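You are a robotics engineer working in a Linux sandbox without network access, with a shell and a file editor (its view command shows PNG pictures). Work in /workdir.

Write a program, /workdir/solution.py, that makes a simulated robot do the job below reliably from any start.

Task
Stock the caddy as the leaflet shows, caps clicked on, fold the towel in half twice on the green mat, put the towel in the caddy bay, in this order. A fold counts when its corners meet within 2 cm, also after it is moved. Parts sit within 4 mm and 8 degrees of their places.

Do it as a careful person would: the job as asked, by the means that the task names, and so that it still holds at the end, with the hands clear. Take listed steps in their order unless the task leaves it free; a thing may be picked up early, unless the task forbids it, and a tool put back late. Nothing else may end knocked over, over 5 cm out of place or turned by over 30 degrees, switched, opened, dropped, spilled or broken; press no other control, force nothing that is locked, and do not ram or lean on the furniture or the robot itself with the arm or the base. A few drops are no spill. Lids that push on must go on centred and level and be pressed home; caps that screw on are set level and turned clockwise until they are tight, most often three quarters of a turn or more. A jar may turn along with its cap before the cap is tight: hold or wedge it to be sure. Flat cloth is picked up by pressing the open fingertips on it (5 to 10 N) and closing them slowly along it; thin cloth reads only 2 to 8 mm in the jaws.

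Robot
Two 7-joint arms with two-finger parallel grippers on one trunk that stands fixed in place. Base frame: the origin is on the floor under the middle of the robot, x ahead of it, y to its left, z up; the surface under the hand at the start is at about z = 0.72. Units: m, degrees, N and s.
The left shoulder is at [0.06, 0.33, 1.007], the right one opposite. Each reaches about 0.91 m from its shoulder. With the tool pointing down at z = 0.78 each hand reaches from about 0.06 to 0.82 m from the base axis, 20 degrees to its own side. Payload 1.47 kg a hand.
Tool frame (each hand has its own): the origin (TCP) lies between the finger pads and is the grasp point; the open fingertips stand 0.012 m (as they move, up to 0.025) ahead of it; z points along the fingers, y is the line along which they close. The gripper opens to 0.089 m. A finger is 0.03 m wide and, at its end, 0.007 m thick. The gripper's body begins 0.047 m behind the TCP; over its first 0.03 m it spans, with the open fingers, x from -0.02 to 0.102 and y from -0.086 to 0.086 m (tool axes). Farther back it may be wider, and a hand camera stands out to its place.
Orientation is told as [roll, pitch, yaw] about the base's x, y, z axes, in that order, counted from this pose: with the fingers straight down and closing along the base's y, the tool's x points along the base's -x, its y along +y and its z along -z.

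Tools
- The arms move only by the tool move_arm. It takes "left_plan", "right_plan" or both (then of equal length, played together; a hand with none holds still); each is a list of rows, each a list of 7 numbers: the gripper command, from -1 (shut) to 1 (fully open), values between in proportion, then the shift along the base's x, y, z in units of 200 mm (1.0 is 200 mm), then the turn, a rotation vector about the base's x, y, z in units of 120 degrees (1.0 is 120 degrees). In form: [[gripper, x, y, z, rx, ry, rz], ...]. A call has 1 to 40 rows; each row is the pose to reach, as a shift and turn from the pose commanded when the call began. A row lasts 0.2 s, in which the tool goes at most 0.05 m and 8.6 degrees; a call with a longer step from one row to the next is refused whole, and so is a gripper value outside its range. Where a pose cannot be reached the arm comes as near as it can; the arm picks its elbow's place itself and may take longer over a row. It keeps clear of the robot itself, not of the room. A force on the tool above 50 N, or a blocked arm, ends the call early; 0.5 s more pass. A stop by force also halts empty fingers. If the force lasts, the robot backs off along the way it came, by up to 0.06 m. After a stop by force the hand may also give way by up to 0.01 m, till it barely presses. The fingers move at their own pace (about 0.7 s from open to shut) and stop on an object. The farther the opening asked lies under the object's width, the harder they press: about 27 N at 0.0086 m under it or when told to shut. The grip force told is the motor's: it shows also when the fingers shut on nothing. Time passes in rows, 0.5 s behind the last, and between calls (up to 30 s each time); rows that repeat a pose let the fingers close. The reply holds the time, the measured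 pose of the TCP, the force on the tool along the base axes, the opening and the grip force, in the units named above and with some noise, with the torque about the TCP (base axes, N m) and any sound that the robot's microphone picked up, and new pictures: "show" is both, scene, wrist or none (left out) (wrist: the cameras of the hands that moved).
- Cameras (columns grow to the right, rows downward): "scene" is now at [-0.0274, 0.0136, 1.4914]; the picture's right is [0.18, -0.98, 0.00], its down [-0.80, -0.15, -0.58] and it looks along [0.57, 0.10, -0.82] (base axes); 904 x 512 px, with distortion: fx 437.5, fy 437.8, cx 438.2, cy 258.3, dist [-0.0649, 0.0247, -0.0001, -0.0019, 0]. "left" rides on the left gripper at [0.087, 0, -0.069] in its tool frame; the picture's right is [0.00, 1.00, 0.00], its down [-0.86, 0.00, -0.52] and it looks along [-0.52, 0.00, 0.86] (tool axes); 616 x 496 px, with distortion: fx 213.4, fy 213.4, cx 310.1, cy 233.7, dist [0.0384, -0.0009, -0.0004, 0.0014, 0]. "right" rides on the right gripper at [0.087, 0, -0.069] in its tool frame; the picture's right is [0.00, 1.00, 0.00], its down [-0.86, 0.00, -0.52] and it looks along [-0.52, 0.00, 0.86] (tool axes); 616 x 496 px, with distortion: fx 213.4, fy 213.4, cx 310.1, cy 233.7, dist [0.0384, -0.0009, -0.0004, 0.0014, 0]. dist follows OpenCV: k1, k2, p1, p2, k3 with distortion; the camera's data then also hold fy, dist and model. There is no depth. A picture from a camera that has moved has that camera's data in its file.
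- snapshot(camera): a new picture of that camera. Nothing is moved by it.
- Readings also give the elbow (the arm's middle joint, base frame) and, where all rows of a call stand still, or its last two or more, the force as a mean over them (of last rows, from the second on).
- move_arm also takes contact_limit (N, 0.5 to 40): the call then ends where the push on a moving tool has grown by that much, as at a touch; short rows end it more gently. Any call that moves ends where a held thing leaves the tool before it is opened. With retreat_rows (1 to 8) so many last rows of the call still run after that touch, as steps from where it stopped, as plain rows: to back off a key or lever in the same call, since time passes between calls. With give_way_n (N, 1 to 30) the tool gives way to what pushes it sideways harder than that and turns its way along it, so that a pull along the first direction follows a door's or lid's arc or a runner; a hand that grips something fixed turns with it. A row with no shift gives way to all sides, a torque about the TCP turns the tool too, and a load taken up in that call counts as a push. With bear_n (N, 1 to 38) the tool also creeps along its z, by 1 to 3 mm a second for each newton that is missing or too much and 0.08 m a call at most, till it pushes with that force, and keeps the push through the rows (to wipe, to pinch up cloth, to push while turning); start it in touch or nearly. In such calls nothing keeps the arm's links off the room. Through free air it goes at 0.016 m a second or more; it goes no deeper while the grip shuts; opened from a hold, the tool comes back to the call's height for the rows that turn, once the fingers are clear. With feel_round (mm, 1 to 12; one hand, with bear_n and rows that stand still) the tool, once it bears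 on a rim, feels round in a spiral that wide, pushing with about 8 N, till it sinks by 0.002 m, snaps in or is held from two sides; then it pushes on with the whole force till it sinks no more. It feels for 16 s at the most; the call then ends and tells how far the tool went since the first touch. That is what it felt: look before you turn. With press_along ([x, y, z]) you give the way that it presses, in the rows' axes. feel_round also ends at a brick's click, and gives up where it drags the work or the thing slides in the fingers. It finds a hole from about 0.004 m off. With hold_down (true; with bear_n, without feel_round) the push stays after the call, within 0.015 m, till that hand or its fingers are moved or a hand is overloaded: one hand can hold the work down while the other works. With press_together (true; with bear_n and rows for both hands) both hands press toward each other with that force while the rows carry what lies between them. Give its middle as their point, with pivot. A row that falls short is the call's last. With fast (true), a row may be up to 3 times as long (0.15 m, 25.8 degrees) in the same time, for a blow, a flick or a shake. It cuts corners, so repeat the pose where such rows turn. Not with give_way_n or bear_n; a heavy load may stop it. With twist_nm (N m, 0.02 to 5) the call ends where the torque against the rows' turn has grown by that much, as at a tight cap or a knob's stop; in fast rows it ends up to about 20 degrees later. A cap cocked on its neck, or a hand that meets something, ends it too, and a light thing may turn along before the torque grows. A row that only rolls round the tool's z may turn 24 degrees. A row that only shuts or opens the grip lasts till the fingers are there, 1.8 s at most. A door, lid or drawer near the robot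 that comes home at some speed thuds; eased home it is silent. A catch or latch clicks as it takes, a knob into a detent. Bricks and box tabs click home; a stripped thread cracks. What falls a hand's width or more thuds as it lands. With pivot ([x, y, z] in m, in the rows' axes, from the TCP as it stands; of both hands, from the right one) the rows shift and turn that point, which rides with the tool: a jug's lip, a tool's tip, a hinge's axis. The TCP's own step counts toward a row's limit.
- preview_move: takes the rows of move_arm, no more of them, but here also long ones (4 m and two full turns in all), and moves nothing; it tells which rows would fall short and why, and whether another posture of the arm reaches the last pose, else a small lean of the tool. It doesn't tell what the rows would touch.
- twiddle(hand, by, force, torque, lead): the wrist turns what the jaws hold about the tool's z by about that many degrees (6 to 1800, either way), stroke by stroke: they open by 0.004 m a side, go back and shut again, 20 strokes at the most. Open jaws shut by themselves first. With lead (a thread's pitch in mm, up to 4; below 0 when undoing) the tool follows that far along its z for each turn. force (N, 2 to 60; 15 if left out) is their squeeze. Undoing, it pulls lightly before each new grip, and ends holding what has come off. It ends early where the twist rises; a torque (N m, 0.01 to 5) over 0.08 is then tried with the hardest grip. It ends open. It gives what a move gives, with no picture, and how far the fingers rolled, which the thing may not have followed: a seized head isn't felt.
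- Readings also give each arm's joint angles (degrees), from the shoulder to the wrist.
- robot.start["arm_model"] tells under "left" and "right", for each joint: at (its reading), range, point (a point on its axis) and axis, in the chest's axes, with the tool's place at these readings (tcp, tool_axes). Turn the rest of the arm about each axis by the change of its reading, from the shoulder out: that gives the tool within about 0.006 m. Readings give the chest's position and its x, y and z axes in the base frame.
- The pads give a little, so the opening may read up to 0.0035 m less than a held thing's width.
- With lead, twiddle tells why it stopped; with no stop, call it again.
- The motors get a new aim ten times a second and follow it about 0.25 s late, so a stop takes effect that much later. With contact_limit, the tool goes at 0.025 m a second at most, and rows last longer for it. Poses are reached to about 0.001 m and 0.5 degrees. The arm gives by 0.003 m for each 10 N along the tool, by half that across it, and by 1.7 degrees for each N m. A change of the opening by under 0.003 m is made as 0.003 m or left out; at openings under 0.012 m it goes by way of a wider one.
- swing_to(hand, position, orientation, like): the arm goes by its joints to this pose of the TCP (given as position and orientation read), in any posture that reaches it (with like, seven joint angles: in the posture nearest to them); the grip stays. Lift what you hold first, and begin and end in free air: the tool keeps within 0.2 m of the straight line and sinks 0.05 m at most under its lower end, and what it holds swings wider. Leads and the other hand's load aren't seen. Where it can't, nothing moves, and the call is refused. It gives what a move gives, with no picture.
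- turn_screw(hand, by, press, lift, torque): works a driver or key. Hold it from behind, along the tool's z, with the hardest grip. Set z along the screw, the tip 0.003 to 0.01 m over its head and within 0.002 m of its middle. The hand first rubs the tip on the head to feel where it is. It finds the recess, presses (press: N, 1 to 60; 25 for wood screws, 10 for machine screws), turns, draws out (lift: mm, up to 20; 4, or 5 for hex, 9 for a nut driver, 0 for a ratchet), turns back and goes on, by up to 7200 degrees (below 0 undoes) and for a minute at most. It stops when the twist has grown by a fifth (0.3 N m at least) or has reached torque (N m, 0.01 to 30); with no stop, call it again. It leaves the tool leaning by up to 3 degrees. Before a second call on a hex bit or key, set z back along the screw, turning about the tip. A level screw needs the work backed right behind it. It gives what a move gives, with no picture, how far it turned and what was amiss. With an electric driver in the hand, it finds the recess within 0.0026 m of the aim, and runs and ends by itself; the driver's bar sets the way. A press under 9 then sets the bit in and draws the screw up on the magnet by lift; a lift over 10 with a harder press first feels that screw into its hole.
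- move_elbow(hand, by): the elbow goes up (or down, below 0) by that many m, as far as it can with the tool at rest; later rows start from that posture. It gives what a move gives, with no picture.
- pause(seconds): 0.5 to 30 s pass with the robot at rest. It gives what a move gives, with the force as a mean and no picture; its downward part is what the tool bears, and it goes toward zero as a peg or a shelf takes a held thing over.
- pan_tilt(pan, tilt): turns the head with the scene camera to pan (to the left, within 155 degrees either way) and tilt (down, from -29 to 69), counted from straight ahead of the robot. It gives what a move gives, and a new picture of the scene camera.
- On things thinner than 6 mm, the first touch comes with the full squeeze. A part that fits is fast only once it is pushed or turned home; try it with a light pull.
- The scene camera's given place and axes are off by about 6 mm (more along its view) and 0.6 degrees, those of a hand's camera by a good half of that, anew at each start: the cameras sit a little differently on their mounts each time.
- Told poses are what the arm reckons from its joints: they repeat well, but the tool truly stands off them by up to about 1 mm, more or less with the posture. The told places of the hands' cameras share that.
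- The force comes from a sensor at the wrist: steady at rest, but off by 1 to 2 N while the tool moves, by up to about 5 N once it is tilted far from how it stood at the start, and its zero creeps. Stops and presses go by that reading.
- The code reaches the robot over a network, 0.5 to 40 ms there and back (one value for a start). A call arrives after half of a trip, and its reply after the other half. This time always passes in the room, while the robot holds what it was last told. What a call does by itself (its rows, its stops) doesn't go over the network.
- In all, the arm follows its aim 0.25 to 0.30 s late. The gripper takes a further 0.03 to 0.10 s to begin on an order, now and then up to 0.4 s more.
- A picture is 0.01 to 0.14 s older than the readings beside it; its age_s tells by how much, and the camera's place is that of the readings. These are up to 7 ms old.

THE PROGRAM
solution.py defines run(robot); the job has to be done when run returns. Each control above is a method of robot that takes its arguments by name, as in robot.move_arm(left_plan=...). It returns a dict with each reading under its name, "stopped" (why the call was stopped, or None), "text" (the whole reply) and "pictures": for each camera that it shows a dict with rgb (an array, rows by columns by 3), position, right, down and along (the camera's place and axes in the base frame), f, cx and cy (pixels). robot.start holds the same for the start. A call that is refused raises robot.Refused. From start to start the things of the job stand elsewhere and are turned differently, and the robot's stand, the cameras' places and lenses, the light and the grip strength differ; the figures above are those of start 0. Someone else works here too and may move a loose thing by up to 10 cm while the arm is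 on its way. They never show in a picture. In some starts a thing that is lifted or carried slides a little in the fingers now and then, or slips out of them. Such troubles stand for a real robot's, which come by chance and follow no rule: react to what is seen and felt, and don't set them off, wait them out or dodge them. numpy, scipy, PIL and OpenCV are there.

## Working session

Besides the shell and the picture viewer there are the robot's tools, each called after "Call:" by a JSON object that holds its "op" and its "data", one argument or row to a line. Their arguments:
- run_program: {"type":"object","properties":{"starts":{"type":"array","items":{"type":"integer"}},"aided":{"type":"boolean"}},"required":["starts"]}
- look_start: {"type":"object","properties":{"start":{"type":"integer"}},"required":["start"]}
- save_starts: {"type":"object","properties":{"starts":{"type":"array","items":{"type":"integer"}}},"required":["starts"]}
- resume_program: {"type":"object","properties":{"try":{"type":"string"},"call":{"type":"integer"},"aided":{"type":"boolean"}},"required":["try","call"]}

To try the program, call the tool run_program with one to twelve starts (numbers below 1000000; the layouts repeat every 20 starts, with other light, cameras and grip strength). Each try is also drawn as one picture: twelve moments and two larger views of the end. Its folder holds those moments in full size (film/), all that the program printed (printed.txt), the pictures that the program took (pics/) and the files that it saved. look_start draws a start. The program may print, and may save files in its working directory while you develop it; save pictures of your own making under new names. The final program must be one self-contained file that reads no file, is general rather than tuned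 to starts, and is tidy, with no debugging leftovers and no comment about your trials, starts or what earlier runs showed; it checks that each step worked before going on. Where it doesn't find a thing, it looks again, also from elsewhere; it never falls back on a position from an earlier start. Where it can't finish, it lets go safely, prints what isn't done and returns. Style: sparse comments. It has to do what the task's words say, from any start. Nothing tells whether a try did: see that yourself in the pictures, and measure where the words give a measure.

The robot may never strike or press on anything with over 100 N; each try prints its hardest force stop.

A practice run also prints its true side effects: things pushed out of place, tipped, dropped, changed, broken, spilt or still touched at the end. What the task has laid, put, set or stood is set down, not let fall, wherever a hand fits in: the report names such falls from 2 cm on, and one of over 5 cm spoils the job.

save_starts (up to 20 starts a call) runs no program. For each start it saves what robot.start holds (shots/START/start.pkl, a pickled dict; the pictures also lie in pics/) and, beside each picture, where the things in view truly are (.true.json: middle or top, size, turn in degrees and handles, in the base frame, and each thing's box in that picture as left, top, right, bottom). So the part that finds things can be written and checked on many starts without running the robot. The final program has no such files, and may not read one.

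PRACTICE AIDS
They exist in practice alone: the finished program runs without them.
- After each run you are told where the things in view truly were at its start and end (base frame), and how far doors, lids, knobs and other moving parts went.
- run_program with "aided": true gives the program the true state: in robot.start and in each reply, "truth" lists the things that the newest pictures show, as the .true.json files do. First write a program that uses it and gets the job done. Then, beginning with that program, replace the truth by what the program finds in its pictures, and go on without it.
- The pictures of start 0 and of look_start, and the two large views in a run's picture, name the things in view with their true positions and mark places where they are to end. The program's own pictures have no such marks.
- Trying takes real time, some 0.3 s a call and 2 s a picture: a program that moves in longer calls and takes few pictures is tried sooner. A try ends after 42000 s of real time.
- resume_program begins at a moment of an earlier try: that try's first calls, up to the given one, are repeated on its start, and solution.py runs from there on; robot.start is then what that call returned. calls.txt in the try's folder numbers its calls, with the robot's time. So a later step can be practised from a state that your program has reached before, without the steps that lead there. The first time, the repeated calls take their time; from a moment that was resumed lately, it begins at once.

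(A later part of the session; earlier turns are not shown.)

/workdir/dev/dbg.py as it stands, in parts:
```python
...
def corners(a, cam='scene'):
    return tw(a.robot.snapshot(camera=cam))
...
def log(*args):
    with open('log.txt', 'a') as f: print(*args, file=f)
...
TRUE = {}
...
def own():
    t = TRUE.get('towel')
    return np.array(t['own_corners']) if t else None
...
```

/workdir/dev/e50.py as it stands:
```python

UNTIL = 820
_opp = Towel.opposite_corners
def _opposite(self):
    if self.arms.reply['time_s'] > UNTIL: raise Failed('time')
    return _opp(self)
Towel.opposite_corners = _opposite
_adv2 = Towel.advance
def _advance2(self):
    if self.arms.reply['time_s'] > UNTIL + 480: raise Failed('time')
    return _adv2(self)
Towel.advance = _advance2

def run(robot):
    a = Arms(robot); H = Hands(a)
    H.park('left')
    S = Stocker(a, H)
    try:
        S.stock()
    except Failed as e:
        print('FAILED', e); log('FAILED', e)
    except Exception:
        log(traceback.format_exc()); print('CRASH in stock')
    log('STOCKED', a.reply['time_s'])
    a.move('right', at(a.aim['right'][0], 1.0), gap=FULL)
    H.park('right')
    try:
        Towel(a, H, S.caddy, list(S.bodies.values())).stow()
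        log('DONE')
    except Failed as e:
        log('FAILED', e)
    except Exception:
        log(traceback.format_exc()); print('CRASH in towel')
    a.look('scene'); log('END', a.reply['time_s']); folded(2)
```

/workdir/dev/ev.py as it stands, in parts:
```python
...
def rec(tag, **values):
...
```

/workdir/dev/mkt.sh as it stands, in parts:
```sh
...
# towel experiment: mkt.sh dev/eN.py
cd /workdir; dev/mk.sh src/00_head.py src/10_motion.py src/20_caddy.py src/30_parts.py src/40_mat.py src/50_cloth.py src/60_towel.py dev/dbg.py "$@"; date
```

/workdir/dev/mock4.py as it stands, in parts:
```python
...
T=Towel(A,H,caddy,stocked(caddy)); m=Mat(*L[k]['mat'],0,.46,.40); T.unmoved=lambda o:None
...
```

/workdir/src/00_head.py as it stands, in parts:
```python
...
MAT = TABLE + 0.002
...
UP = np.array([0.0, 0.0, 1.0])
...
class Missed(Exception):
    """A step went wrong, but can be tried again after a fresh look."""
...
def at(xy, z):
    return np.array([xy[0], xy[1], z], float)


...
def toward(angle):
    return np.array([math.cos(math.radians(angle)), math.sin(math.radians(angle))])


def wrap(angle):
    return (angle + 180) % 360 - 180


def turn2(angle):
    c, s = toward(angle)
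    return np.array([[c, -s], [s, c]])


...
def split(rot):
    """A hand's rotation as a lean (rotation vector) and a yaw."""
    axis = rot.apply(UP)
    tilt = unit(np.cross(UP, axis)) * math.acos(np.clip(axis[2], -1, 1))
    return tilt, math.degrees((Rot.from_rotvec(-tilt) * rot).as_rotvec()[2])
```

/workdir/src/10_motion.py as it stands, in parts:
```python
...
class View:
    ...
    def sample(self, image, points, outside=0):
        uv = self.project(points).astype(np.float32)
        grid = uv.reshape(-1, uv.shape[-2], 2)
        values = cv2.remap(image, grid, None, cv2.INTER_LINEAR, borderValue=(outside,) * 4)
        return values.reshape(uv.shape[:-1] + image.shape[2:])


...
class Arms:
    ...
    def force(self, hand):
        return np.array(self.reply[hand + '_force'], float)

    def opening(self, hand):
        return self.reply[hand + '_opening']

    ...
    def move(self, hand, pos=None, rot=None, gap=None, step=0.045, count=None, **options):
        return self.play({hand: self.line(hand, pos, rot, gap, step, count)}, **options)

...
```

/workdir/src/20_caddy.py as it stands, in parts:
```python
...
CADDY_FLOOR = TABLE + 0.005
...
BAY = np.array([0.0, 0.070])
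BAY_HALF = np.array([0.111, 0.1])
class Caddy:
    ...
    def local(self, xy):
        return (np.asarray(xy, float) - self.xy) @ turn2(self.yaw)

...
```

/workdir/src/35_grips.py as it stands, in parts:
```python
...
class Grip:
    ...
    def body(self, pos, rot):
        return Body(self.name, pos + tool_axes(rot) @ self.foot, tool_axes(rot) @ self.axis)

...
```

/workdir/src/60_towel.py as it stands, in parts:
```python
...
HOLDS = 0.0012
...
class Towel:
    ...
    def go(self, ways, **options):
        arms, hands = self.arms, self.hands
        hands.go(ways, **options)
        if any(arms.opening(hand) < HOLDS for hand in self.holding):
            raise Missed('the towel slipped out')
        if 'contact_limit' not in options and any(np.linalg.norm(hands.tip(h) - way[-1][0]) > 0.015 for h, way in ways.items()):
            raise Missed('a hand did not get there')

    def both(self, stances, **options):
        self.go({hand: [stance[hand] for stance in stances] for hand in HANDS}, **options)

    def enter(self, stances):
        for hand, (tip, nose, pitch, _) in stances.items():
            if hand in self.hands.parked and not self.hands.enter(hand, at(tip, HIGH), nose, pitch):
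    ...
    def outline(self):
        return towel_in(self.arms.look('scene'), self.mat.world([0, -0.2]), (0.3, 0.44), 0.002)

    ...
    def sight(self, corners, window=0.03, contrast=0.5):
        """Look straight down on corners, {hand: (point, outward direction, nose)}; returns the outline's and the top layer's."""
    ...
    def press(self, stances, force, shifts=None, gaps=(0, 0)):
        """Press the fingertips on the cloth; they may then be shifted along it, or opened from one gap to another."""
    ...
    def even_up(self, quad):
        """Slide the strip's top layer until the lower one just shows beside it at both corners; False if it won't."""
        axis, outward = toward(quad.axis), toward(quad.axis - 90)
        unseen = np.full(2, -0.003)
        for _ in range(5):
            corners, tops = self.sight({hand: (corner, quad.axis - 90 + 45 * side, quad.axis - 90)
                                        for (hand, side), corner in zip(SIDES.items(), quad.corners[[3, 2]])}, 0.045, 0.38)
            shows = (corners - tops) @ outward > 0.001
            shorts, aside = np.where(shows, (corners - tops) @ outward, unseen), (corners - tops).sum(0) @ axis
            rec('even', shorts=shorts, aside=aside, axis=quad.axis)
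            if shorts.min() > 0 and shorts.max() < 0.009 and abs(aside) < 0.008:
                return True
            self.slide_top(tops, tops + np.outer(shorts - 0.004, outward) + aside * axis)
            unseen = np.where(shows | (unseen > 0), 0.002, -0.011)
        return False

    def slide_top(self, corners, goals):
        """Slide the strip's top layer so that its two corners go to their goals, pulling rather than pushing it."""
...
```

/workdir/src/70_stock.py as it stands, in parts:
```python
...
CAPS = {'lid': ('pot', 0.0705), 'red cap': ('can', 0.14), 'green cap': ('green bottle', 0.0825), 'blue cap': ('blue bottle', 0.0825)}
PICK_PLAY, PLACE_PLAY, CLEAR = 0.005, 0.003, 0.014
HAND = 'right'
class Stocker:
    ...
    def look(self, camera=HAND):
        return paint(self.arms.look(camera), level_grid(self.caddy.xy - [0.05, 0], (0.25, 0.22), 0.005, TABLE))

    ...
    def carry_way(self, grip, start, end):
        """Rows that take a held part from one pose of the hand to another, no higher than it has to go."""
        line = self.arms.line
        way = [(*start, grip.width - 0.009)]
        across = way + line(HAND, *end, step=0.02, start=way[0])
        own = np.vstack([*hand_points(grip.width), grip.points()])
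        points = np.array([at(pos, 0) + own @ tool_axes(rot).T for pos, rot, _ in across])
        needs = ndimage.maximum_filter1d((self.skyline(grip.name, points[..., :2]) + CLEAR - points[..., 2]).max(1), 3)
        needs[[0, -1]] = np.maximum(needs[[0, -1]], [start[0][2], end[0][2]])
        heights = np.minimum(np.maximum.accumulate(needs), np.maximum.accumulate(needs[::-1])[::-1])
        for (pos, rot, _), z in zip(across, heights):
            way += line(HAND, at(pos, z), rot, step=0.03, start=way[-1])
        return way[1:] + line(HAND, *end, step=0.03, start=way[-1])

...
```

```bash
cd /workdir && cat src/50_cloth.py src/40_mat.py; cat src/00_head.py | sed -n 1,70p
```

```text
# ---------------------------------------------------------------- fingertip moves

TIP = 0.025
FINGER = 0.015


def gentle(poses):
    return all(np.linalg.norm(b[0] - a[0]) < 0.048 and (b[1] * a[1].inv()).magnitude() < math.radians(8.2)
               for a, b in zip(poses, poses[1:]))


class Hands:
    """Moves of the fingertips. A stance is (tip, nose, pitch, roll): the compass direction of the hand's camera
    side, how far the fingers point that way, and how far to the left of it. The hands lean further where their
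    reach needs it."""

    def __init__(self, arms):
        self.arms = arms
        self.bearing, self.parked = {}, set()

    def tip(self, hand):
        pos, rot = self.arms.aim[hand]
        return pos - rot.apply(UP) * TIP

    def pose(self, hand, tip, nose, pitch, roll=0):
        rot = lean(roll, nose + 90) * attitude(nose + 180, pitch)
        return self.eased(hand, tip + rot.apply(UP) * TIP, rot)

    def eased(self, hand, pos, rot):
        tip = pos - rot.apply(UP) * TIP
        home, axis = self.arms.chain[hand].shoulder - tip, rot.apply(UP)
        far = np.linalg.norm(home)
        least, most = np.arccos(np.clip((far ** 2 + 0.27 ** 2 - np.array([0.3, 0.695]) ** 2) / (2 * far * 0.27), -1, 0.97))
        angle = math.acos(axis @ home / far)
        rot = Rot.from_rotvec(unit(np.cross(home, axis)) * (np.clip(angle, least, most) - angle)) * rot
        return tip + rot.apply(UP) * TIP, rot

    def enter(self, hand, tip, nose, pitch=0):
        arrived = self.arms.swing(hand, *self.pose(hand, np.array(tip, float), nose, pitch))
        if arrived:
            self.bearing[hand] = (nose, pitch, 0)
            self.parked.discard(hand)
        return arrived

    def park(self, hand):
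        if hand not in self.parked and self.enter(hand, [0.3, SIDES[hand] * 0.55, 1.03], 0):
            self.parked.add(hand)
        return hand in self.parked

    def go(self, ways, step=0.04, gap=None, **options):
        """Follow ways {hand: [stance, ...]} of equal length together; a stance may be cut short."""
        arms = self.arms
        rows = {h: [(*arms.aim[h], None)] for h in ways}
        last = {h: (self.tip(h), *self.bearing[h]) for h in ways}
        for goals in zip(*ways.values()):
            goals = {h: (np.array(goal[0], float), *goal[1:], *last[h][len(goal):]) for h, goal in zip(ways, goals)}
            least = max(math.ceil(np.linalg.norm(goals[h][0] - last[h][0]) / step - 1e-6) for h in ways) or 1
            for count in range(least, least + 60):
                legs = {h: [self.pose(h, *(a + (b - a) * t for a, b in zip(last[h], goals[h])))
                            for t in np.arange(1, count + 1) / count] for h in ways}
                if all(gentle(legs[h]) and gentle([self.pose(h, *last[h]), legs[h][0]]) for h in ways):
                    break
            for h in ways:
                if not gentle([rows[h][-1], legs[h][0]]):
                    legs[h] = arms.line(h, *legs[h][0], start=rows[h][-1]) + legs[h][1:]
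                rows[h] += [(*leg[:2], arms.gap[h] if gap is None else gap) for leg in legs[h]]
            last = goals
        self.bearing.update({h: last[h][1:] for h in ways})
        return arms.play({h: rows[h][1:] for h in ways}, **options)


# ---------------------------------------------------------------- the mat and the towel in pictures

class Mat:
    def __init__(self, x, y, yaw, depth, width):
        self.xy, self.yaw, self.half = np.array([x, y], float), float(yaw), np.array([depth, width]) / 2

    def world(self, uv):
        return self.xy + np.asarray(uv, float) @ turn2(self.yaw).T

    def local(self, xy):
        return (np.asarray(xy, float) - self.xy) @ turn2(self.yaw)

    def holds(self, points):
        return (np.abs(self.local(np.mean(points, 0))) < self.half - 0.03).all()


def channels(view):
    return cv2.split(cv2.GaussianBlur(view.rgb.astype(np.float32), (0, 0), 0.7) + 1)


def green_map(view):
    r, g, b = channels(view)
    return ramp(g / r, 1.15, 1.3) * ramp(g / b, 0.9, 1.0) * ramp(g, 15, 25)


def yellow_map(view):
    r, g, b = channels(view)
    return ramp(b / np.minimum(r, g), 0.62, 0.42) * ramp(g / r, 1.3, 1.15) * ramp(g / r, 0.55, 0.62) * ramp(g, 20, 30)


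def largest_patch(mask):
    labels, count = ndimage.label(mask)
    return labels == 1 + np.bincount(labels.ravel(), minlength=2)[1:].argmax() if count else mask


def spot_mat(view):
    """The mat's rough place in a picture of the table, or None."""
    grid = level_grid((0.6, 0.2), (0.4, 0.6), 0.004, MAT)
    green = largest_patch(ndimage.binary_opening(view.sample(green_map(view), grid) > 0.5, iterations=3))
    if green.sum() * 0.004 ** 2 < 0.05:
        return None
    centre, size, angle = cv2.minAreaRect(grid[green][:, :2].astype(np.float32))
    quarter = round(angle / 90)
    return Mat(*centre, angle - 90 * quarter, *(size[::-1] if quarter % 2 else size))


def mat_rims(view, mat, reach):
    """Pixels on the mat's edges, each with its edge's outward normal in the mat's axes."""
    grey, green = log_grey(view), green_map(view)
    offsets = np.linspace(-reach, reach, 25)
    pixels, normals = [], []
    for normal in np.array([(1, 0), (0, 1), (-1, 0), (0, -1)]):
        line = (normal + np.linspace(-0.95, 0.95, 40)[:, None] * normal[::-1]) * mat.half
        inner, outer = (view.sample(grey, lifted(mat.world(line[:, None] + (offsets + d)[:, None] * normal), MAT), 9)
                        for d in (-0.001, 0.001))
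        offset, strength = peak_offsets(np.exp(outer) - np.exp(inner), offsets)
        rim = line + offset[:, None] * normal
        keep = (strength > 12) & (outer.max(1) < 8) & (view.sample(green, lifted(mat.world(rim - 0.006 * normal), MAT)) > 0.5)
        rim = view.project(lifted(mat.world(rim), MAT))
        keep &= in_sight(view, rim)
        pixels.append(rim[keep])
        normals.append(np.tile(normal, (keep.sum(), 1)))
    return np.vstack(pixels), np.vstack(normals)


def fit_mat(views, mat):
    """Refine the mat and the mounting errors of the cameras in views {camera: [view, ...]} together."""
    prior = np.concatenate([[*mat.xy, mat.yaw, *(2 * mat.half)], *(seen[0].fix for seen in views.values())])
    spread = np.array([0.03, 0.03, 5, 0.03, 0.03] + [0.005, 0.005, 0.005, 0.009, 0.009, 0.009] * len(views))

    def unpack(values):
        return Mat(*values[:5]), [view.with_fix(fix) for fix, seen in zip(values[5:].reshape(-1, 6), views.values())
                                  for view in seen]

    def misfit(values, rims):
        mat, fixed = unpack(values)
        errors = [(mat.local(view.on_level(pixels, MAT)[:, :2]) * normals).sum(1) - np.abs(normals) @ mat.half
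                  for view, (pixels, normals) in zip(fixed, rims) if len(pixels)]
        return np.concatenate([*errors, (values - prior) / spread * 0.001])

    state = prior
    for reach in (0.03, 0.012, 0.005, 0.003):
        mat, fixed = unpack(state)
        rims = [mat_rims(view, mat, reach) for view in fixed]
        state = optimize.least_squares(misfit, state, args=(rims,), loss='cauchy', f_scale=reach / 4, x_scale=spread,
                                       max_nfev=15).x
    return Mat(*state[:5]), dict(zip(views, state[5:].reshape(-1, 6)))


def towel_in(view, centre, half, cell, z=MAT + 0.002):
    grid = level_grid(centre, half, cell, z)
    mask = (view.sample(yellow_map(view), grid) > 0.5) & in_sight(view, view.project(grid))
    return Outline(grid[largest_patch(ndimage.binary_opening(mask))][:, :2], cell, view.pos - z * UP)


class Outline:
    """The points of a level that the towel covers, as seen from eye (with its height over that level)."""

    def __init__(self, points, cell, eye):
        if len(points) * cell ** 2 < 2e-4:
            raise Missed('the towel is not where it was')
        self.points, self.cell, self.eye = points, cell, eye
        self.area = len(points) * cell ** 2

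    def near(self, point, radius):
        return self.points[np.linalg.norm(self.points - point, axis=1) < radius]

    def angle(self, tip):
        """The angle that the cloth fills round a point."""
        return 360 * len(self.near(tip, 0.04)) * self.cell ** 2 / (math.pi * 0.04 ** 2)

    def tip(self, inward):
        """The outermost point against a compass direction, and the direction in which the cloth lies from it."""
        points = self.points
        for _ in range(2):
            depth = points @ toward(inward)
            tip = points[depth < depth.min() + 0.004].mean(0)
            tip += toward(inward) * (depth.min() - tip @ toward(inward))
            points = self.near(tip, 0.045)
            inward += np.clip(wrap(heading(points.mean(0) - tip) - inward), -20, 20) if len(points) else 0
        return tip, inward

    def corner(self, outward, window):
        """The corner of the box round the last stretch of cloth toward a compass direction."""
        axes = turn2(outward - 45)
        coords = self.points @ axes
        return axes @ coords[(coords > coords[coords.sum(1).argmax()] - window).all(1)].max(0)

    def quad(self, axis, thick):
        """The figure of four straight edges that fits a towel so thick, lying roughly along a compass direction."""
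        axis += (cv2.minAreaRect(self.points.astype(np.float32))[2] - axis + 45) % 90 - 45
        lines = []
        for normal in (axis + turn for turn in (0, 90, 180, 270)):
            out, along = (self.points @ turn2(normal)).T
            bins = np.linspace(*(along.min() + np.ptp(along) * np.array([0.12, 0.88])), 13)
            rim = [out[(along >= a) & (along < b)].max(initial=out.min()) for a, b in zip(bins, bins[1:])]
            slope, offset = stats.siegelslopes(rim, (bins[1:] + bins[:-1]) / 2)
            offset -= thick * max(0, offset + slope * bins[6] - self.eye[:2] @ toward(normal)) / self.eye[2]
            lines.append((*(toward(normal) - np.clip(slope, -0.5, 0.5) * toward(normal + 90)),
                          offset + (slope - np.clip(slope, -0.5, 0.5)) * bins[6]))
        return Quad(np.array([np.linalg.solve(both[:, :2], both[:, 2]) for both in np.stack([lines, np.roll(lines, -1, 0)], 1)]), self)


class Quad:
    """Corners in the order front left, back left, back right, front right; the front is along the axis."""

    def __init__(self, corners, outline):
        self.corners, self.outline = corners, outline
        self.sides = np.linalg.norm(corners - np.roll(corners, -1, 0), axis=1)
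        self.front, self.back = corners[[0, 3]], corners[[1, 2]]
        self.axis = heading(self.front.mean(0) - self.back.mean(0))

    def fits(self, lengths, widths, most_skew=0.035, most_gap=0.025):
        """Whether it is a rectangle with its sides in these ranges, filled to its corners."""
        skew = np.ptp(np.linalg.norm(self.corners[:2] - self.corners[2:], axis=1))
        gaps = [np.linalg.norm(self.outline.points - corner, axis=1).min() for corner in self.corners]
        filled = self.outline.area / max(cv2.contourArea(self.corners.astype(np.float32)), 1e-6)
        log('   quad', self.corners.round(3).tolist(), 'sides', self.sides.round(3), 'skew %.3f' % skew, 'gaps', np.round(gaps, 3), 'filled %.3f' % filled)
        return (all(low < side < high for side, (low, high) in zip(self.sides, (lengths, widths) * 2))
                and skew < most_skew and max(gaps) < most_gap and abs(filled - 1.02) < 0.08)


def seam(view, centre, direction):
    """How plainly an edge that lies on more cloth runs in about a compass direction near a point."""
    grey, yellow, best = np.log(view.rgb[..., :2].astype(np.float32).mean(2) + 6), yellow_map(view), 0.0
    for angle in direction + np.arange(-18, 19, 2):
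        grid = lifted(centre + level_grid((0, 0), 0.11, 0.0015, 0)[..., :2] @ turn2(angle).T, MAT + 0.003)
        inside = ndimage.minimum_filter(view.sample(yellow, grid) > 0.5, (41, 11), mode='constant')
        shade = ndimage.uniform_filter1d(view.sample(grey, grid), 41, axis=0)
        best = max(best, (np.minimum(np.roll(shade, 2, 1), np.roll(shade, -2, 1)) - shade)[inside].max(initial=0))
    return best


def top_corner(view, corner, outward, least):
    """The top layer's corner, given the outline's; its edges throw thin shadows, of at least some contrast, on the layers below."""
    grey, yellow = np.log(view.rgb[..., :2].astype(np.float32).mean(2) + 6), yellow_map(view)
    depths, runs, slopes = np.arange(-0.012, 0.046, 0.0005), np.linspace(-0.016, 0.016, 45), np.linspace(-0.3, 0.3, 31)
    across, top = (depths[:, None] + slopes[:, None, None] * runs)[..., None], corner.copy()
    for turn in (-45, 45):
        grid = lifted(corner - across * toward(outward + turn) - (0.028 + runs[:, None]) * toward(outward - turn), MAT + 0.004)
        shade, inside = view.sample(grey, grid), ndimage.minimum_filter1d(view.sample(yellow, grid) > 0.5, 7, axis=1)
        steps = (np.tanh(10 * (np.roll(shade, -2, 1) - np.roll(shade, 1, 1))) * inside).mean(2)[:, :-2]
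        seams = np.argwhere((steps == ndimage.maximum_filter(steps, (2 * len(slopes), 9))) & (steps > least))
        top -= max([0, *(depths[j] - 0.024 * slopes[i] for i, j in seams)]) * toward(outward + turn)
    return top
"""Stock the cleaning caddy, fold the towel twice on the mat and lay it in the caddy's bay."""
import functools
import itertools
import math

import cv2
import numpy as np
from scipy import ndimage, optimize, spatial, stats
from scipy.spatial.transform import Rotation as Rot

TABLE = 0.72
MAT = TABLE + 0.002
HANDS = ('left', 'right')
SIDES = {'left': 1, 'right': -1}
FULL = 0.089
TOOL_AT_REST = np.diag([-1.0, 1.0, -1.0])
UP = np.array([0.0, 0.0, 1.0])


class Failed(Exception):
    """The job can't be finished."""


class Missed(Exception):
    """A step went wrong, but can be tried again after a fresh look."""


def unit(v):
    return np.asarray(v, float) / max(np.linalg.norm(v), 1e-12)


def at(xy, z):
    return np.array([xy[0], xy[1], z], float)


def heading(v):
    return math.degrees(math.atan2(v[1], v[0]))


def toward(angle):
    return np.array([math.cos(math.radians(angle)), math.sin(math.radians(angle))])


def wrap(angle):
    return (angle + 180) % 360 - 180


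def turn2(angle):
    c, s = toward(angle)
    return np.array([[c, -s], [s, c]])


def attitude(yaw, pitch=0.0):
    return Rot.from_euler('xyz', [0, pitch, yaw], degrees=True)


def lean(tilt, direction):
    """Rotation that swings the fingers by tilt degrees toward a compass direction."""
    return Rot.from_rotvec(at(toward(direction - 90), 0) * math.radians(tilt))


def split(rot):
    """A hand's rotation as a lean (rotation vector) and a yaw."""
    axis = rot.apply(UP)
    tilt = unit(np.cross(UP, axis)) * math.acos(np.clip(axis[2], -1, 1))
    return tilt, math.degrees((Rot.from_rotvec(-tilt) * rot).as_rotvec()[2])
```

```bash
cd /workdir && grep -v "^   true" runs/050_start286/log.txt | cut -c1-200 | sed -n 1,75p; echo; grep -v "^   true" runs/050_start281/log.txt | grep -B8 -A14 "swab tube slipped" | cut -c1-200
```

```text
caddy [ 0.7352 -0.2529] 4.31 0.8683034181594849 0.7505668934240363 [-0.002, -0.0, 0.0058, 0.0031, -0.0057, -0.0022] 24.6
plan pot pitch 15 foot [-0.014  0.     0.065] -165 -165 [ 0.817 -0.387  0.725] [0. 0. 1.]
  seen [2.2 0.3 0.0 tilt 0] 0.44 0.74 38.8
  seen [2.0 0.3 0.0 tilt 0] 0.45 0.74 39.7
   foot over goal [ 0.7 -0.6  0.1]
   foot over goal [ 0.7 -0.6  0.1]
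plan can pitch 30 foot [-0.054  0.     0.104] -165 -165 [ 0.812 -0.317  0.725] [0. 0. 1.]
  ## MOVED pot [0.559, -0.374, 0.761] -> [0.816, -0.388, 0.766] tilt 0 yaw -7.0 -6.0 between 39.7 57.9
  seen [1.0 0.7 0.5 tilt 0] 0.41 0.92 57.9
  seen [0.6 0.5 0.5 tilt 0] 0.44 0.91 58.8
   !! 66.5 ['stopped in row 6 (right hand): the held thing left the tool; the commanded pose is now the measured one'] [[-4, -15, 33, 145, 3, 19, 13]]
MISSED the can slipped out
 found can [2.3 -0.0 0.0 tilt 90] [0.8 0.6 0. ] 1.2
 inspected can [3.6 1.8 0.0 tilt 90] [0.81 0.59 0.  ] 1.23
plan can pitch 70 foot [-0.068  0.     0.038] -162.71384121539268 -350.0 [ 0.81  -0.183  0.751] [-1.  0.  0.]
  seen [4.6 2.8 0.0 tilt 90] 0.48 0.63 103.3
  seen [4.6 2.8 0.0 tilt 90] 0.48 0.62 104.2
   foot over goal [-0.   0.   8.3]
 inspected can [-1.2 0.6 0.0 tilt 90] [-1. -0.  0.] 1.36
plan can pitch 58 foot [-0.092  0.     0.07 ] -349.8607243910666 -255 [ 0.73  -0.183  0.725] [0. 0. 1.]
  seen [0.8 -0.4 0.0 tilt 90] 0.51 0.4 142.4
  seen [0.8 -0.4 0.0 tilt 90] 0.5 0.49 143.3
   foot over goal [ 0.8 -0.8 -0.4]
 inspected can [1.2 0.3 -0.5 tilt 0] [0. 0. 1.] 1.39
plan can pitch 30 foot [-0.054  0.     0.104] -165 -165 [ 0.812 -0.317  0.725] [0. 0. 1.]
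  seen [1.4 0.1 -0.5 tilt 0] 0.54 0.93 178.4
  seen [1.4 0.1 -0.5 tilt 0] 0.54 0.93 179.3
   !! 186.4 ['stopped in row 5 (right hand): the held thing left the tool; the commanded pose is now the measured one'] [[-19, 35, 32, 98, -30, 23, 13]]
MISSED the can slipped out
 found can [-292.2 -219.5 -69.6 tilt 0] [0.1 1.  0.2] 0.39
 guess can [-4.6 0.5 -0.5 tilt 0] 1.38
 inspected can [1.4 -0.1 -0.5 tilt 0] [0. 0. 1.] 1.39
plan can pitch 30 foot [-0.054  0.     0.104] -165 -165 [ 0.812 -0.317  0.725] [0. 0. 1.]
  seen [1.6 -0.3 -0.5 tilt 0] 0.54 0.94 230.9
  seen [1.8 -0.3 -0.5 tilt 0] 0.54 0.93 231.8
   !! 238.9 ['stopped in row 5 (right hand): the held thing left the tool; the commanded pose is now the measured one'] [[-1, 33, 10, 98, -2, 20, -8]]
MISSED the can slipped out
 found can [-339.7 -207.4 -13.7 tilt 90] [0.1 1.  0.2] 0.39
 guess can [1.5 -1.8 -5.9 tilt 90] 1.55
 inspected can [1.7 -1.8 0.0 tilt 90] [ 0.43 -0.9   0.  ] 1.39
plan can pitch -70 foot [0.068 0.    0.038] -54.61953572286325 -170.0 [ 0.81  -0.183  0.751] [-1.  0.  0.]
  seen [1.7 -2.8 0.0 tilt 90] 0.43 0.91 282.8
  seen [2.2 -2.8 0.0 tilt 90] 0.42 0.91 283.6
   foot over goal [ 0.2 -0.4  0. ]
 inspected can [-1.3 0.3 0.0 tilt 90] [-1.  0.  0.] 1.37
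plan can pitch 58 foot [-0.092  0.     0.07 ] -0.008331101698161092 -165 [ 0.73  -0.183  0.725] [0. 0. 1.]
  seen [0.2 -0.7 0.0 tilt 90] 0.5 0.54 314.4
  seen [0.2 -0.7 0.0 tilt 90] 0.49 0.32 315.3
   !! 321.3 ['stopped in row 5 (right hand): the held thing left the tool; the commanded pose is now the measured one'] [[9, 32, 1, 110, -44, 6, -111]]
MISSED the can slipped out
 found can [-289.1 -216.5 -12.8 tilt 90] [0.1 1.  0.2] 0.38
 guess can [8.8 -1.7 -14.7 tilt 90] 1.49
 inspected can [-0.6 0.4 0.0 tilt 90] [-1.   -0.01  0.  ] 1.37
plan can pitch 58 foot [-0.092  0.     0.07 ] -349.16742763440027 -255 [ 0.73  -0.183  0.725] [0. 0. 1.]
  seen [0.4 -0.1 0.0 tilt 90] 0.5 0.44 364.3
  seen [0.4 -0.1 0.0 tilt 90] 0.51 0.33 365.1
   foot over goal [ 0.7 -0.  -0. ]
 inspected can [1.4 0.1 -0.5 tilt 0] [0. 0. 1.] 1.38
plan can pitch 30 foot [-0.054  0.     0.104] -165 -165 [ 0.812 -0.317  0.725] [0. 0. 1.]
  seen [1.8 -0.1 -0.5 tilt 0] 0.54 0.92 399.2
  seen [1.8 -0.1 -0.5 tilt 0] 0.53 0.93 400.1
   !! 406.9 ['stopped in row 6 (right hand): the held thing left the tool; the commanded pose is now the measured one'] [[-3, 34, 11, 97, -4, 21, -7]]
MISSED the can slipped out
 found can [-371.7 -144.6 -34.5 tilt 74] [0.1 1.  0.2] 0.37
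 guess can [-1.3 -2.7 -29.8 tilt 74] 1.35
 inspected can [2.0 -1.4 -8.3 tilt 74] [ 0.96 -0.22  0.15] 1.16
plan can pitch -125 foot [ 0.05   0.    -0.009] -31.714138291685686 -170.0 [ 0.566 -0.008  0.748] [-1.  0.  0.]
  seen [4.5 -3.9 -8.3 tilt 74] 0.41 0.68 450.5
  seen [4.5 -3.9 -8.3 tilt 74] 0.4 0.69 451.3
   foot over goal [-0.6  0.5  0.8]
 inspected can [-1.5 0.8 0.0 tilt 90] [-1.    0.03  0.  ] 1.33
plan can pitch -30 foot [0.053 0.    0.105] -171.64120975003905 -255 [ 0.73  -0.183  0.725] [0. 0. 1.]
  seen [-1.0 0.3 0.0 tilt 90] 0.48 0.76 485.1
  seen [-1.0 0.3 0.0 tilt 90] 0.48 0.76 485.9
   foot over goal [0.3 0.  1.5]

  seen [0.5 0.2 0.0 tilt 0] 0.52 0.61 267.7
   foot over goal [-0.2  0.1 -0.3]
   foot over goal [-0.2  0.1 -0.3]
plan swab tube pitch 0 foot [0.    0.    0.067] -240 -240 [ 0.616 -0.201  0.725] [0. 0. 1.]
  ## MOVED brush [0.376, -0.101, 0.76] -> [0.615, -0.248, 0.765] tilt 0 yaw -109.0 -109.0 between 267.7 285.9
  seen [-0.1 0.2 0.0 tilt 0] 0.43 0.75 285.9
  seen [-0.1 0.0 0.0 tilt 0] 0.44 0.75 286.8
   !! 293.7 ['heard: thud', 'stopped in row 12 (right hand): the held thing left the tool; the commanded pose is now the measured one'] [[20, 22, -2, 110, 1, 48, 77]]
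MISSED the swab tube slipped out
   !! 298.8 ['heard: thud'] [[11, -11, -8, 131, -2, 60, -41]]
 found swab tube [402.6 363.8 723.6 tilt 90] [ 0.6  0.6 -0.5] 0.72
 inspected swab tube [427.4 383.7 710.4 tilt 90] [ 0.88  0.45 -0.14] 0.79
 guess swab tube [265.2 381.1 728.2 tilt 90] 1.3
 inspected swab tube [242.9 423.6 714.6 tilt 90] [-0.56 -0.83 -0.02] 0.72
 guess swab tube [402.1 365.4 730.9 tilt 90] 0.91
 inspected swab tube [427.0 383.3 710.7 tilt 90] [ 0.88  0.46 -0.11] 0.78
 guess swab tube [253.1 434.1 718.8 tilt 90] 0.68
 inspected swab tube [240.5 428.0 710.8 tilt 90] [-0.65 -0.73 -0.22] 0.73
FAILED the swab tube was not found
STOCKED 366.7
mat [0.6116 0.2996] -0.11 [0.4616 0.4006] {'scene': [-0.0001, -0.0016, -0.0082, 0.0024, 0.0076, -0.0048], 'left': [-0.0004, 0.0035, 0.0007, 0.0085, -0.0105, -0.0023], 'right': [0.0003, -0.0013, 0.0033
STEP 398.9 folds 0
   quad [[0.698, 0.414], [0.529, 0.371], [0.475, 0.236], [0.706, 0.212]] sides [0.175 0.145 0.232 0.202] skew 0.048 gaps [0.019 0.016 0.031 0.025] filled 0.909
```

```bash
cd /workdir && grep -v "^   true" runs/050_start286/log.txt | cut -c1-200 | sed -n 76,112p; ls runs/050_start286/ ; cat src/35_grips.py; grep -h "slipped out" runs/0[3-5]*/printed.txt | sort | uniq -c; grep -l "can slipped" runs/0[3-5]*/printed.txt
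```

```text
 inspected can [1.0 -0.3 -0.5 tilt 0] [0. 0. 1.] 1.38
plan can pitch 30 foot [-0.054  0.     0.104] -165 -165 [ 0.812 -0.317  0.725] [0. 0. 1.]
  seen [1.8 -0.3 -0.5 tilt 0] 0.54 0.94 515.9
  seen [1.4 -0.5 -0.5 tilt 0] 0.54 0.94 516.8
   !! 524.7 ['stopped in row 5 (right hand): the held thing left the tool; the commanded pose is now the measured one'] [[-17, 35, 29, 98, -26, 22, 10]]
MISSED the can slipped out
 found can [-292.9 -250.8 -71.6 tilt 0] [-0. -1.  0.] 0.43
 guess can [-4.4 0.1 -0.5 tilt 0] 1.36
 inspected can [0.6 0.1 -0.5 tilt 0] [0. 0. 1.] 1.38
plan can pitch 30 foot [-0.054  0.     0.104] -165 -165 [ 0.812 -0.317  0.725] [0. 0. 1.]
  seen [0.8 -0.1 -0.5 tilt 0] 0.53 0.93 568.5
  seen [0.8 -0.1 -0.5 tilt 0] 0.53 0.94 569.3
   foot over goal [ 1.4 -0.2  0. ]
   foot over goal [ 1.4 -0.2  0. ]
plan lid pitch 30 foot [-0.01   0.     0.029] -135 -135 [ 0.817 -0.387  0.796] [0. 0. 1.]
  ## MOVED can [0.731, -0.177, 0.806] -> [0.812, -0.317, 0.806] tilt 0 yaw 100.0 99.0 between 569.3 587.2
  seen [0.6 -0.1 0.5 tilt 0] 0.51 0.85 587.2
  seen [0.6 0.1 0.5 tilt 0] 0.5 0.85 588.1
   foot over goal [-0.5 -0.3  0.7]
   foot over goal [-0.5 -0.3  0.7]
    pushed [ 0.8 -0.1 -1.9] [-3.   0.2 16.7] 1
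plan red cap pitch 15 foot [-0.007  0.     0.041] -165 -165 [ 0.812 -0.317  0.865] [0. 0. 1.]
  ## MOVED lid [0.557, -0.458, 0.728] -> [0.818, -0.387, 0.804] tilt 0 yaw -10.0 -10.0 between 588.1 614.3
  seen [2.2 -0.1 0.5 tilt 0] 0.58 0.76 614.3
  seen [2.2 -0.1 0.5 tilt 0] 0.58 0.76 615.2
   foot over goal [-0.  -0.   0.2]
   foot over goal [-0.  -0.   0.2]
    pushed [ 0.7 -0.1 -1.7] [-1.2  0.3 15.9] 1
plan green bottle pitch 0 foot [0.    0.    0.067] -165 -165 [ 0.746 -0.392  0.725] [0. 0. 1.]
  ## MOVED red cap [0.446, -0.414, 0.733] -> [0.812, -0.317, 0.878] tilt 0 yaw -52.0 -59.0 between 615.2 641.1
  seen [0.6 0.3 0.0 tilt 0] 0.53 0.58 641.1
  seen [0.6 0.3 0.0 tilt 0] 0.52 0.57 642.0
   foot over goal [-0.  -0.2 -0.2]
   foot over goal [-0.  -0.2 -0.2]
plan blue bottle pitch 0 foot [0.    0.    0.067] -210 -210 [ 0.74  -0.322  0.725] [0. 0. 1.]
  ## MOVED green bottle [0.55, -0.121, 0.772] -> [0.745, -0.392, 0.777] tilt 0 yaw -168.0 -168.0 between 642.0 661.6
  seen [0.8 -0.1 0.0 tilt 0] 0.54 0.61 661.6
calls.txt
events.pkl
film
film.png
log.txt
pics
printed.txt
shots.pkl
solution.py
states.pkl


# ---------------------------------------------------------------- choosing grips

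SPINS = np.arange(-345, 15, 15)
# Heights over a part's foot at which the fingers may end, best first.
GRIPS = {'can': (0.09, 0.102), 'pot': (0.04, 0.052), 'blue bottle': (0.042, 0.056), 'green bottle': (0.042, 0.056),
         'remover': (0.037, 0.042), 'swab tube': (0.042, 0.058), 'brush': (0.038, 0.058), 'lid': (0.003,),
         'red cap': (0.005, 0.013), 'blue cap': (0.005, 0.013), 'green cap': (0.005, 0.013)}


def finger_reach(gap):
    return math.sqrt(0.05 ** 2 - ((gap - 0.02) / 2) ** 2) - 0.0245


def tool_axes(rot):
    return rot.as_matrix() @ TOOL_AT_REST


def hand_points(gap):
    """Points on the surface of a hand, in tool axes: (fingers, everything else)."""
    tip = finger_reach(gap)
    fingers = [(x, side * (gap / 2 + thick), tip - back) for side in (-1, 1) for x in np.linspace(-0.015, 0.015, 5)
               for back, thick in ((0, 0), (0, 0.007), (0.01, 0.013), (0.02, 0.013), (0.032, 0.013), (0.045, 0.013))]
    elbow = [np.interp(gap, (0, 0.026, 0.05, 0.066, 0.089), values) for values in
             ((0.052, 0.063, 0.074, 0.08, 0.088), (-0.04, -0.047, -0.053, -0.06, -0.071))]
    link = [*np.linspace((gap / 2 + 0.013, tip - 0.03), elbow, 7), *np.linspace(elbow, (0.051, -0.1), 4)[1:]]
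    rest = [(x, side * y, z) for y, z in link for side in (-1, 1) for x in (-0.007, 0.007)]
    rest += [(x, y, -0.047) for x in np.linspace(-0.022, 0.022, 5) for y in np.linspace(-0.051, 0.051, 9)]
    rest += [(side * np.interp(-z, (0.047, 0.11), (0.022, 0.036)), y, z) for side in (-1, 1)
             for y in np.linspace(-0.051, 0.051, 7) for z in np.arange(-0.062, -0.16, -0.015)]
    rest += [(*(0.045 * toward(a)), z) for a in range(0, 360, 30) for z in np.arange(-0.17, -0.27, -0.02)]
    rest += [(x, y, z) for x, z in ((0.05, -0.085), (0.065, -0.08), (0.078, -0.074), (0.09, -0.068), (0.1, -0.068),
                                    (0.111, -0.075), (0.111, -0.09), (0.1, -0.105)) for y in (-0.017, 0, 0.017)]
    return np.array(fingers), np.array(rest)


def room_for(points, bodies, caddy):
    """Least distance of each set of points from the bodies, the caddy and the leaflet that stands behind it."""
    uv = caddy.local(points[..., :2])
    outside = np.linalg.norm(np.maximum(np.abs(uv) - CADDY_HALF, 0), axis=-1)
    inside = np.clip((BAY_HALF - np.abs(uv - BAY)).min(-1), 0, np.maximum(points[..., 2] - CADDY_FLOOR, 0) * 5)
    room = np.hypot(outside + inside, np.maximum(points[..., 2] - CADDY_TOP, 0) * 2)
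    room = np.minimum(room, np.minimum(caddy.xy[0] + 0.2 - points[..., 0], (points[..., 2] - TABLE) * 5))
    middle = points.reshape(-1, 3).mean(0)
    for body in bodies:
        if np.linalg.norm(body.foot[:2] - middle[:2]) < 0.33:
            room = np.minimum(room, body_distance(points, body))
    return room.min(-1)


def spins_on(body):
    """The hand's turns about a part's axis that are worth trying; on a lying part the fingers stay about level."""
    if abs(body.axis[2]) > 0.9:
        return SPINS
    return (heading(body.axis) + np.add.outer([0, 180], [0, -10, 10, -19, 19]).ravel()) % 360 - 360


class Grip:
    """How a part is held: at a pitch to the fingers, which end at a height over its foot and reach depth past its axis."""

    def __init__(self, name, pitch, low, depth=0.012):
        c, s = toward(pitch)
        self.name, self.pitch, self.width = name, pitch, 2 * SHAPES[name].radius
        self.axis = np.array([s, 0, -c])
        height = low + 0.015 * abs(s) + depth * abs(c)
        if abs(pitch) > 60:
            height = SHAPES[name].height - height if abs(pitch) > 100 else SHAPES[name].height * 0.45
        self.foot = np.array([0, 0, finger_reach(self.width) - depth]) - height * self.axis

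    def body(self, pos, rot):
        return Body(self.name, pos + tool_axes(rot) @ self.foot, tool_axes(rot) @ self.axis)

    def points(self):
        """Points on the held part, in tool axes."""
        shape, across = SHAPES[self.name], np.array([[0, 1, 0], np.cross(self.axis, [0, 1, 0])])
        return np.array([self.foot + z * self.axis + shape.radius * toward(angle) @ across
                         for z in np.linspace(0, shape.height, 7) for angle in range(0, 360, 30)])

    def pose(self, body, spin, rise=0.0):
        """The hand's pose on a body, turned by spin about its axis."""
        tip = unit(np.cross(UP, body.axis + [1e-9, 0, 0])) * math.acos(np.clip(body.axis[2], -1, 1))
        rot = Rot.from_rotvec(tip) * attitude(spin, self.pitch)
        return body.foot - tool_axes(rot) @ self.foot + rise * UP, rot

    def rooms(self, body, play, bodies, caddy):
        """The hand's clearance at each spin, with the fingers open by play a side."""
        fingers, rest = hand_points(self.width + 2 * play)
        poses = [(pos, tool_axes(rot)) for pos, rot in (self.pose(body, spin) for spin in spins_on(body))]
        rooms = np.zeros(len(poses))
        usable = [k for k, (_, axes) in enumerate(poses) if axes[2, 2] < -0.45]
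        if usable and body_distance(rest, Body(self.name, self.foot, self.axis)).min() > 0.004:
            points = np.array([poses[k][0] + np.vstack([fingers, rest]) @ poses[k][1].T for k in usable])
            rooms[usable] = room_for(points, bodies, caddy)
        return rooms
      1 Looking again: the blue bottle slipped out.
      1 Looking again: the brush slipped out.
     11 Looking again: the can slipped out.
      2 Looking again: the green bottle slipped out.
      3 Looking again: the green cap slipped out.
      1 Looking again: the red cap slipped out.
      2 Looking again: the remover slipped out.
      1 Looking again: the swab tube slipped out.
      3 Looking again: the towel slipped out.
runs/032_start121/printed.txt
runs/035_start201/printed.txt
runs/035_start206/printed.txt
runs/043_start244/printed.txt
runs/044_start273/printed.txt
runs/050_start286/printed.txt
```

```bash
cd /workdir && cp src/60_towel.py old/60_towel_v12.py && cp src/70_stock.py old/70_stock_v12.py && python3 - <<'EOF'
import re
p='src/60_towel.py'; s=open(p).read()
s=s.replace("""        arms, hands = self.arms, self.hands
        hands.go(ways, **options)
        if any(arms.opening(hand) < HOLDS for hand in self.holding):
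            raise Missed('the towel slipped out')
        if 'contact_limit' not in options and any(np.linalg.norm(hands.tip(h) - way[-1][0]) > 0.015 for h, way in ways.items()):
            raise Missed('a hand did not get there')
""","""        arms, hands = self.arms, self.hands
        for _ in range(2):
            ran = hands.go(ways, **options)
            if any(arms.opening(hand) < HOLDS for hand in self.holding):
                raise Missed('the towel slipped out')
            if 'contact_limit' in options or all(np.linalg.norm(hands.tip(h) - way[-1][0]) < 0.015 for h, way in ways.items()):
                return
            if not ran:
                break
            ways = {hand: way[-1:] for hand, way in ways.items()}
        raise Missed('a hand did not get there')
""")
s=s.replace("""            if shorts.min() > 0 and shorts.max() < 0.009 and abs(aside) < 0.008:
                return True
            self.slide_top(tops, tops + np.outer(shorts - 0.004, outward) + aside * axis)
""","""            if shorts.min() > 0 and shorts.max() < 0.009 and -0.009 < aside < 0.004:
                return True
            self.slide_top(tops, tops + np.outer(shorts - 0.004, outward) + (aside + 0.003) * axis)
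""")
open(p,'w').write(s)
p='src/70_stock.py'; s=open(p).read()
s=s.replace("grip.width - 0.009","grip.width - SQUEEZE").replace("PICK_PLAY, PLACE_PLAY, CLEAR = 0.005, 0.003, 0.014","PICK_PLAY, PLACE_PLAY, CLEAR, SQUEEZE = 0.005, 0.003, 0.014, 0.009")
open(p,'w').write(s)
EOF
cat > dev/e51.py <<'EOF'

import random
RNG = random.Random(os.urandom(4))
KINDS = [0, 15, 30, 'yoke']
def plies(T, hand, tag, ref, axis, floor, **more):
    T.arms.look(hand); c = own()
    rec('plies', what=tag, ref=ref, axis=axis, **more)
    if c is None: return 0
    p = c[[TRUE['low'][0], *TRUE['top'], TRUE['low'][1]]]; A = turn2(axis) * [1, -1]
    mm = lambda v: (1000 * np.array(v)).round().astype(int).tolist()
    q = (p[:, :2] - ref) @ A
    log('   PLY %-9s a' % tag, mm(q[:, 0]), 'b', mm(q[:, 1]), 'z', mm(p[:, 2] - floor), 'max', mm(spatial.distance.pdist(p).max()), 'top', mm(TRUE['towel']['top_z'] - floor), more or '')
    return spatial.distance.pdist(p).max()

def nudge(self, hand, corner, outward, side, nose, depth, kind, floor, room=0.006):
    slant, gap, ahead = (-11, 0.03, -0.015) if kind == 'yoke' else (kind, 0, 0.007 * toward(kind)[0])
    roll, out = slant * np.sign(wrap(outward - nose)), at(toward(outward), 0)
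    start = at(corner - 0.009 * toward(side), floor) + (room + ahead) * out
    self.go({hand: [(at(self.hands.tip(hand), floor + 0.055),), (start + 0.055 * UP, nose, 0, roll), (start + 0.04 * UP,)]}, gap=gap)
    self.go({hand: [(start + 0.009 * UP,)]}, step=0.015)
    self.go({hand: [(start - 0.003 * UP,)]}, step=0.002, contact_limit=2)
    tip, f0 = self.hands.tip(hand), self.arms.force(hand)
    end = at(start, tip[2] - 0.0005) - (depth + room) * out
    self.go({hand: [(end,), (end,)]}, step=0.004)
    info = dict(z=round(1000 * float(tip[2] - floor), 1), f=[round(float(f0[2]), 1), round(float(self.arms.force(hand)[2]), 1)], tilt=round(math.degrees(np.linalg.norm(split(self.arms.aim[hand][1])[0]))))
    self.arms.look(hand); c = own()
    if c is not None: info['in'] = (1000 * ((c[[TRUE['low'][0], *TRUE['top'], TRUE['low'][1]], :2] - corner) @ out[:2])).round().astype(int).tolist()
    self.go({hand: [(end + 0.008 * out + 0.002 * UP,), (end + 0.01 * out + 0.02 * UP,), (end + 0.01 * out + 0.05 * UP,)]}, step=0.015)
    return info

def round_of(self, hand, guess, axis, kind, floor, ref=None, bay=False):
    (corner,), (top,) = self.sight({hand: (guess, axis - 45, axis - 90)})
    ref = corner if ref is None else ref
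    a, b = toward(axis), toward(axis - 90)
    mm = lambda v: (1000 * np.array(v)).round().astype(int).tolist()
    if plies(self, hand, 'before', ref, axis, floor, corner=mm([(corner - ref) @ a, (corner - ref) @ b]), top=mm([(top - ref) @ a, (top - ref) @ b])) > 0.07: return None, ref
    info = nudge(self, hand, corner, axis, axis - 90, axis - 90, 0.018, kind, floor)
    plies(self, hand, f'a {kind}', ref, axis, floor, **info)
    corner = corner - 0.018 * a
    room = 0.006
    if bay:
        kind = kind if kind in (15, 30) else RNG.choice([15, 22])
        room = min(room, BAY_HALF[1] - abs((self.caddy.local(corner) - BAY)[1]) - (0.02 if kind == 15 else 0.017))
    info = nudge(self, hand, corner, axis - 90, axis, axis - 180, 0.012, kind, floor, room)
    plies(self, hand, f'b {kind}', ref, axis, floor, room=round(1000 * float(room)), **info)
    corner = corner - 0.012 * b
    self.press({hand: (at(corner - 0.008 * a - 0.013 * b, floor + 0.004), axis - 90, 0, 0)}, 8)
    plies(self, hand, 'pat', ref, axis, floor)
    return corner, ref

def _square(self, quad):
    corner, ref = round_of(self, 'left', quad.corners[3], quad.axis, RNG.choice(KINDS), MAT)
    if corner is None: return None
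    (corner,), (top,) = self.sight({'left': (corner, quad.axis - 45, quad.axis - 90)})
    rec('square', corner=corner, top=top, axis=quad.axis)
    # gather along the undisturbed edge
    a, b = toward(quad.axis), toward(quad.axis - 90)
    return corner + 0.5 * ((ref - corner) @ a * a + (ref - corner) @ b * b)
Towel.square_up = _square

def _in_bay(self, outline):
    quad = outline.quad((self.caddy.yaw + 90) % 180 + 90, 0.005)
    if (np.abs(self.caddy.local(quad.corners.mean(0)) - BAY) > 0.05).any(): return False
    axis, guess, ref = (self.caddy.yaw + 90) % 180 + 90, quad.corners[3], None
    hand = 'right' if guess[1] < -0.02 else 'left'
    log('IN BAY', hand)
    a, b = toward(axis), toward(axis - 90)
    for k, kind in enumerate((RNG.sample(KINDS, 4) * 2)[:5]):
        if k:
            self.press({hand: (at(guess - 0.022 * a - 0.025 * b, CADDY_FLOOR + 0.004), axis - 90, 0, 0)}, 5, {hand: 0.024 * a + 0.012 * b})
            guess = guess + 0.02 * a + 0.01 * b
        guess, ref = round_of(self, hand, guess, axis, kind, CADDY_FLOOR, ref, True)
        if guess is None: return False
    return True
Towel.lies_in_bay = _in_bay

_pick2 = Stocker.pick
def _pick3(self, body, grip, spin):
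    global SQUEEZE
    SQUEEZE = 0.009
    _pick2(self, body, grip, spin)
    if body.name in ('can', 'pot'):
        f = self.arms.reply['right_grip_force'], self.arms.opening('right')
        SQUEEZE = 0.02
        self.arms.move(HAND, gap=grip.width - SQUEEZE)
        log('   GRIP', body.name, grip.width, f, self.arms.reply['right_grip_force'], self.arms.opening('right'))
Stocker.pick = _pick3
EOF
sed -i 's/^UNTIL = 820/UNTIL = 760/' dev/e50.py; dev/mks.sh dev/ev.py dev/e50.py dev/e51.py; grep -n "BAY_HALF\b\|^BAY\|CADDY_FLOOR =" src/20_caddy.py | head; cat dev/mock4.py
```

```text
2290 solution.py
12:CADDY_FLOOR = TABLE + 0.005
14:BAY = np.array([0.0, 0.070])
15:BAY_HALF = np.array([0.111, 0.1])
34:        sunk = (np.abs(uv - BAY) < BAY_HALF).all(-1)
# crash test of the towel loop in solution.py with the kinematic robot and synthetic outlines
import sys,os,pickle,numpy as np
src=open('/workdir/dev/harness.py').read()
os.makedirs('/workdir/tmp/mock',exist_ok=True); os.chdir('/workdir/tmp/mock'); open('log.txt','w')
exec(compile(open('/workdir/solution.py').read(),'solution.py','exec'))
S=pickle.load(open('/workdir/shots/2/start.pkl','rb')); L=pickle.load(open('/workdir/tmp/layouts.pkl','rb')); k=int(sys.argv[1])
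exec(src[src.index('class Robot'):src.index('WHERE={}')])
class R(Robot):
    def snapshot(s,camera): return {'pictures':{camera:S['pictures'][camera]},'truth':[dict(name='towel',own_corners=[[.5,.4,.723],[.5,.41,.724],[.51,.4,.725],[.5,.4,.73]],lies_open=.3,top_z=.74)]}
r=R(); A=Arms(r); H=Hands(A); caddy=Caddy(*L[k]['caddy'])
for h in HANDS: H.park(h)
T=Towel(A,H,caddy,stocked(caddy)); m=Mat(*L[k]['mat'],0,.46,.40); T.unmoved=lambda o:None
def survey(): T.mat=m
T.survey=survey; FLAT=[0]
def outline():
    A.look('scene'); sc=m.world([-.06,.005])
    if T.folds in (1,1.5): FLAT[0]=0; r.taut=[]; return rect(sc,(.3,.18),CREASE)
    r.taut=[.43,.25]
    if T.folds==2 and BAYED[0]: BAYED[0]=0; return rect(caddy.world(BAY),(.15,.18 if np.random.rand()<.5 else .1),0)
    if T.folds==2: return rect(sc+.075*toward(CREASE),(.15,.18),CREASE)
    if T.folds==3: return rect(caddy.world(BAY),(.15,.18),0)
    if FLAT[0]: r.taut=[.26]; return rect(m.world([-.165,.045])+.15*toward(SPREAD),(.36,.3),SPREAD)
    return rect(m.xy,(.2,.2),30)
T.outline=outline; BAYED=[0]; UNTIL=3000
def carry(*a):
    BAYED[0]=Towel.carry(T,*a); return BAYED[0]
T.carry=carry; T.hang=lambda: (Towel.hang(T),np.random.rand()*.25)[1]
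top_corner0=top_corner
def top_corner(view,c,o,k):
    top_corner0(view,c,o,k); return c-np.random.rand()*.012*toward(o)*(np.random.rand()<.8)
opening0=A.opening
A.opening=lambda h: .01 if opening0(h)<.004 and sys._getframe(1).f_code.co_name=='<genexpr>' and sys._getframe(2).f_code.co_name=='gather' and np.random.rand()<.3 else opening0(h)
def towel_in(view,centre,half,cell,z=0):
    if half==0.045: return wedge(centre,LAST)
    if half==0.07:
        o=rect(centre,(.05,.05),0); o.corner=lambda outward,w:centre; return o
    if half==0.04: return rect(m.world([-.165,.045])+.15*toward(SPREAD),(.36,.3),SPREAD)
    if half==0.25: return wedge(m.world([-.225,-.2])+.1*toward(42),42)
    FLAT[0]=1; c=(H.tip('right')[:2]+H.tip('left')[:2])/2+.21*toward(DIAGONAL+90)
    return Outline(np.vstack([wedge(c+s*.04*toward(DIAGONAL),DIAGONAL-90-5*s).points for s in (-1,1)]),.002,np.array([0,0,.77]))
def scoop(hand,tip,skew=0):
    globals()['LAST']=tip[1]; Towel.scoop(T,hand,tip,skew)
T.scoop=scoop; seam=lambda *a: np.random.rand()
try: T.stow()
except Failed as e: print('FAILED',e)
print(r.r['time_s']); print(''.join(l[:120].rstrip()+'\n' for l in open('log.txt') if l.startswith(('STEP','MISS','   hang','   BAY','   !!'))))
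```

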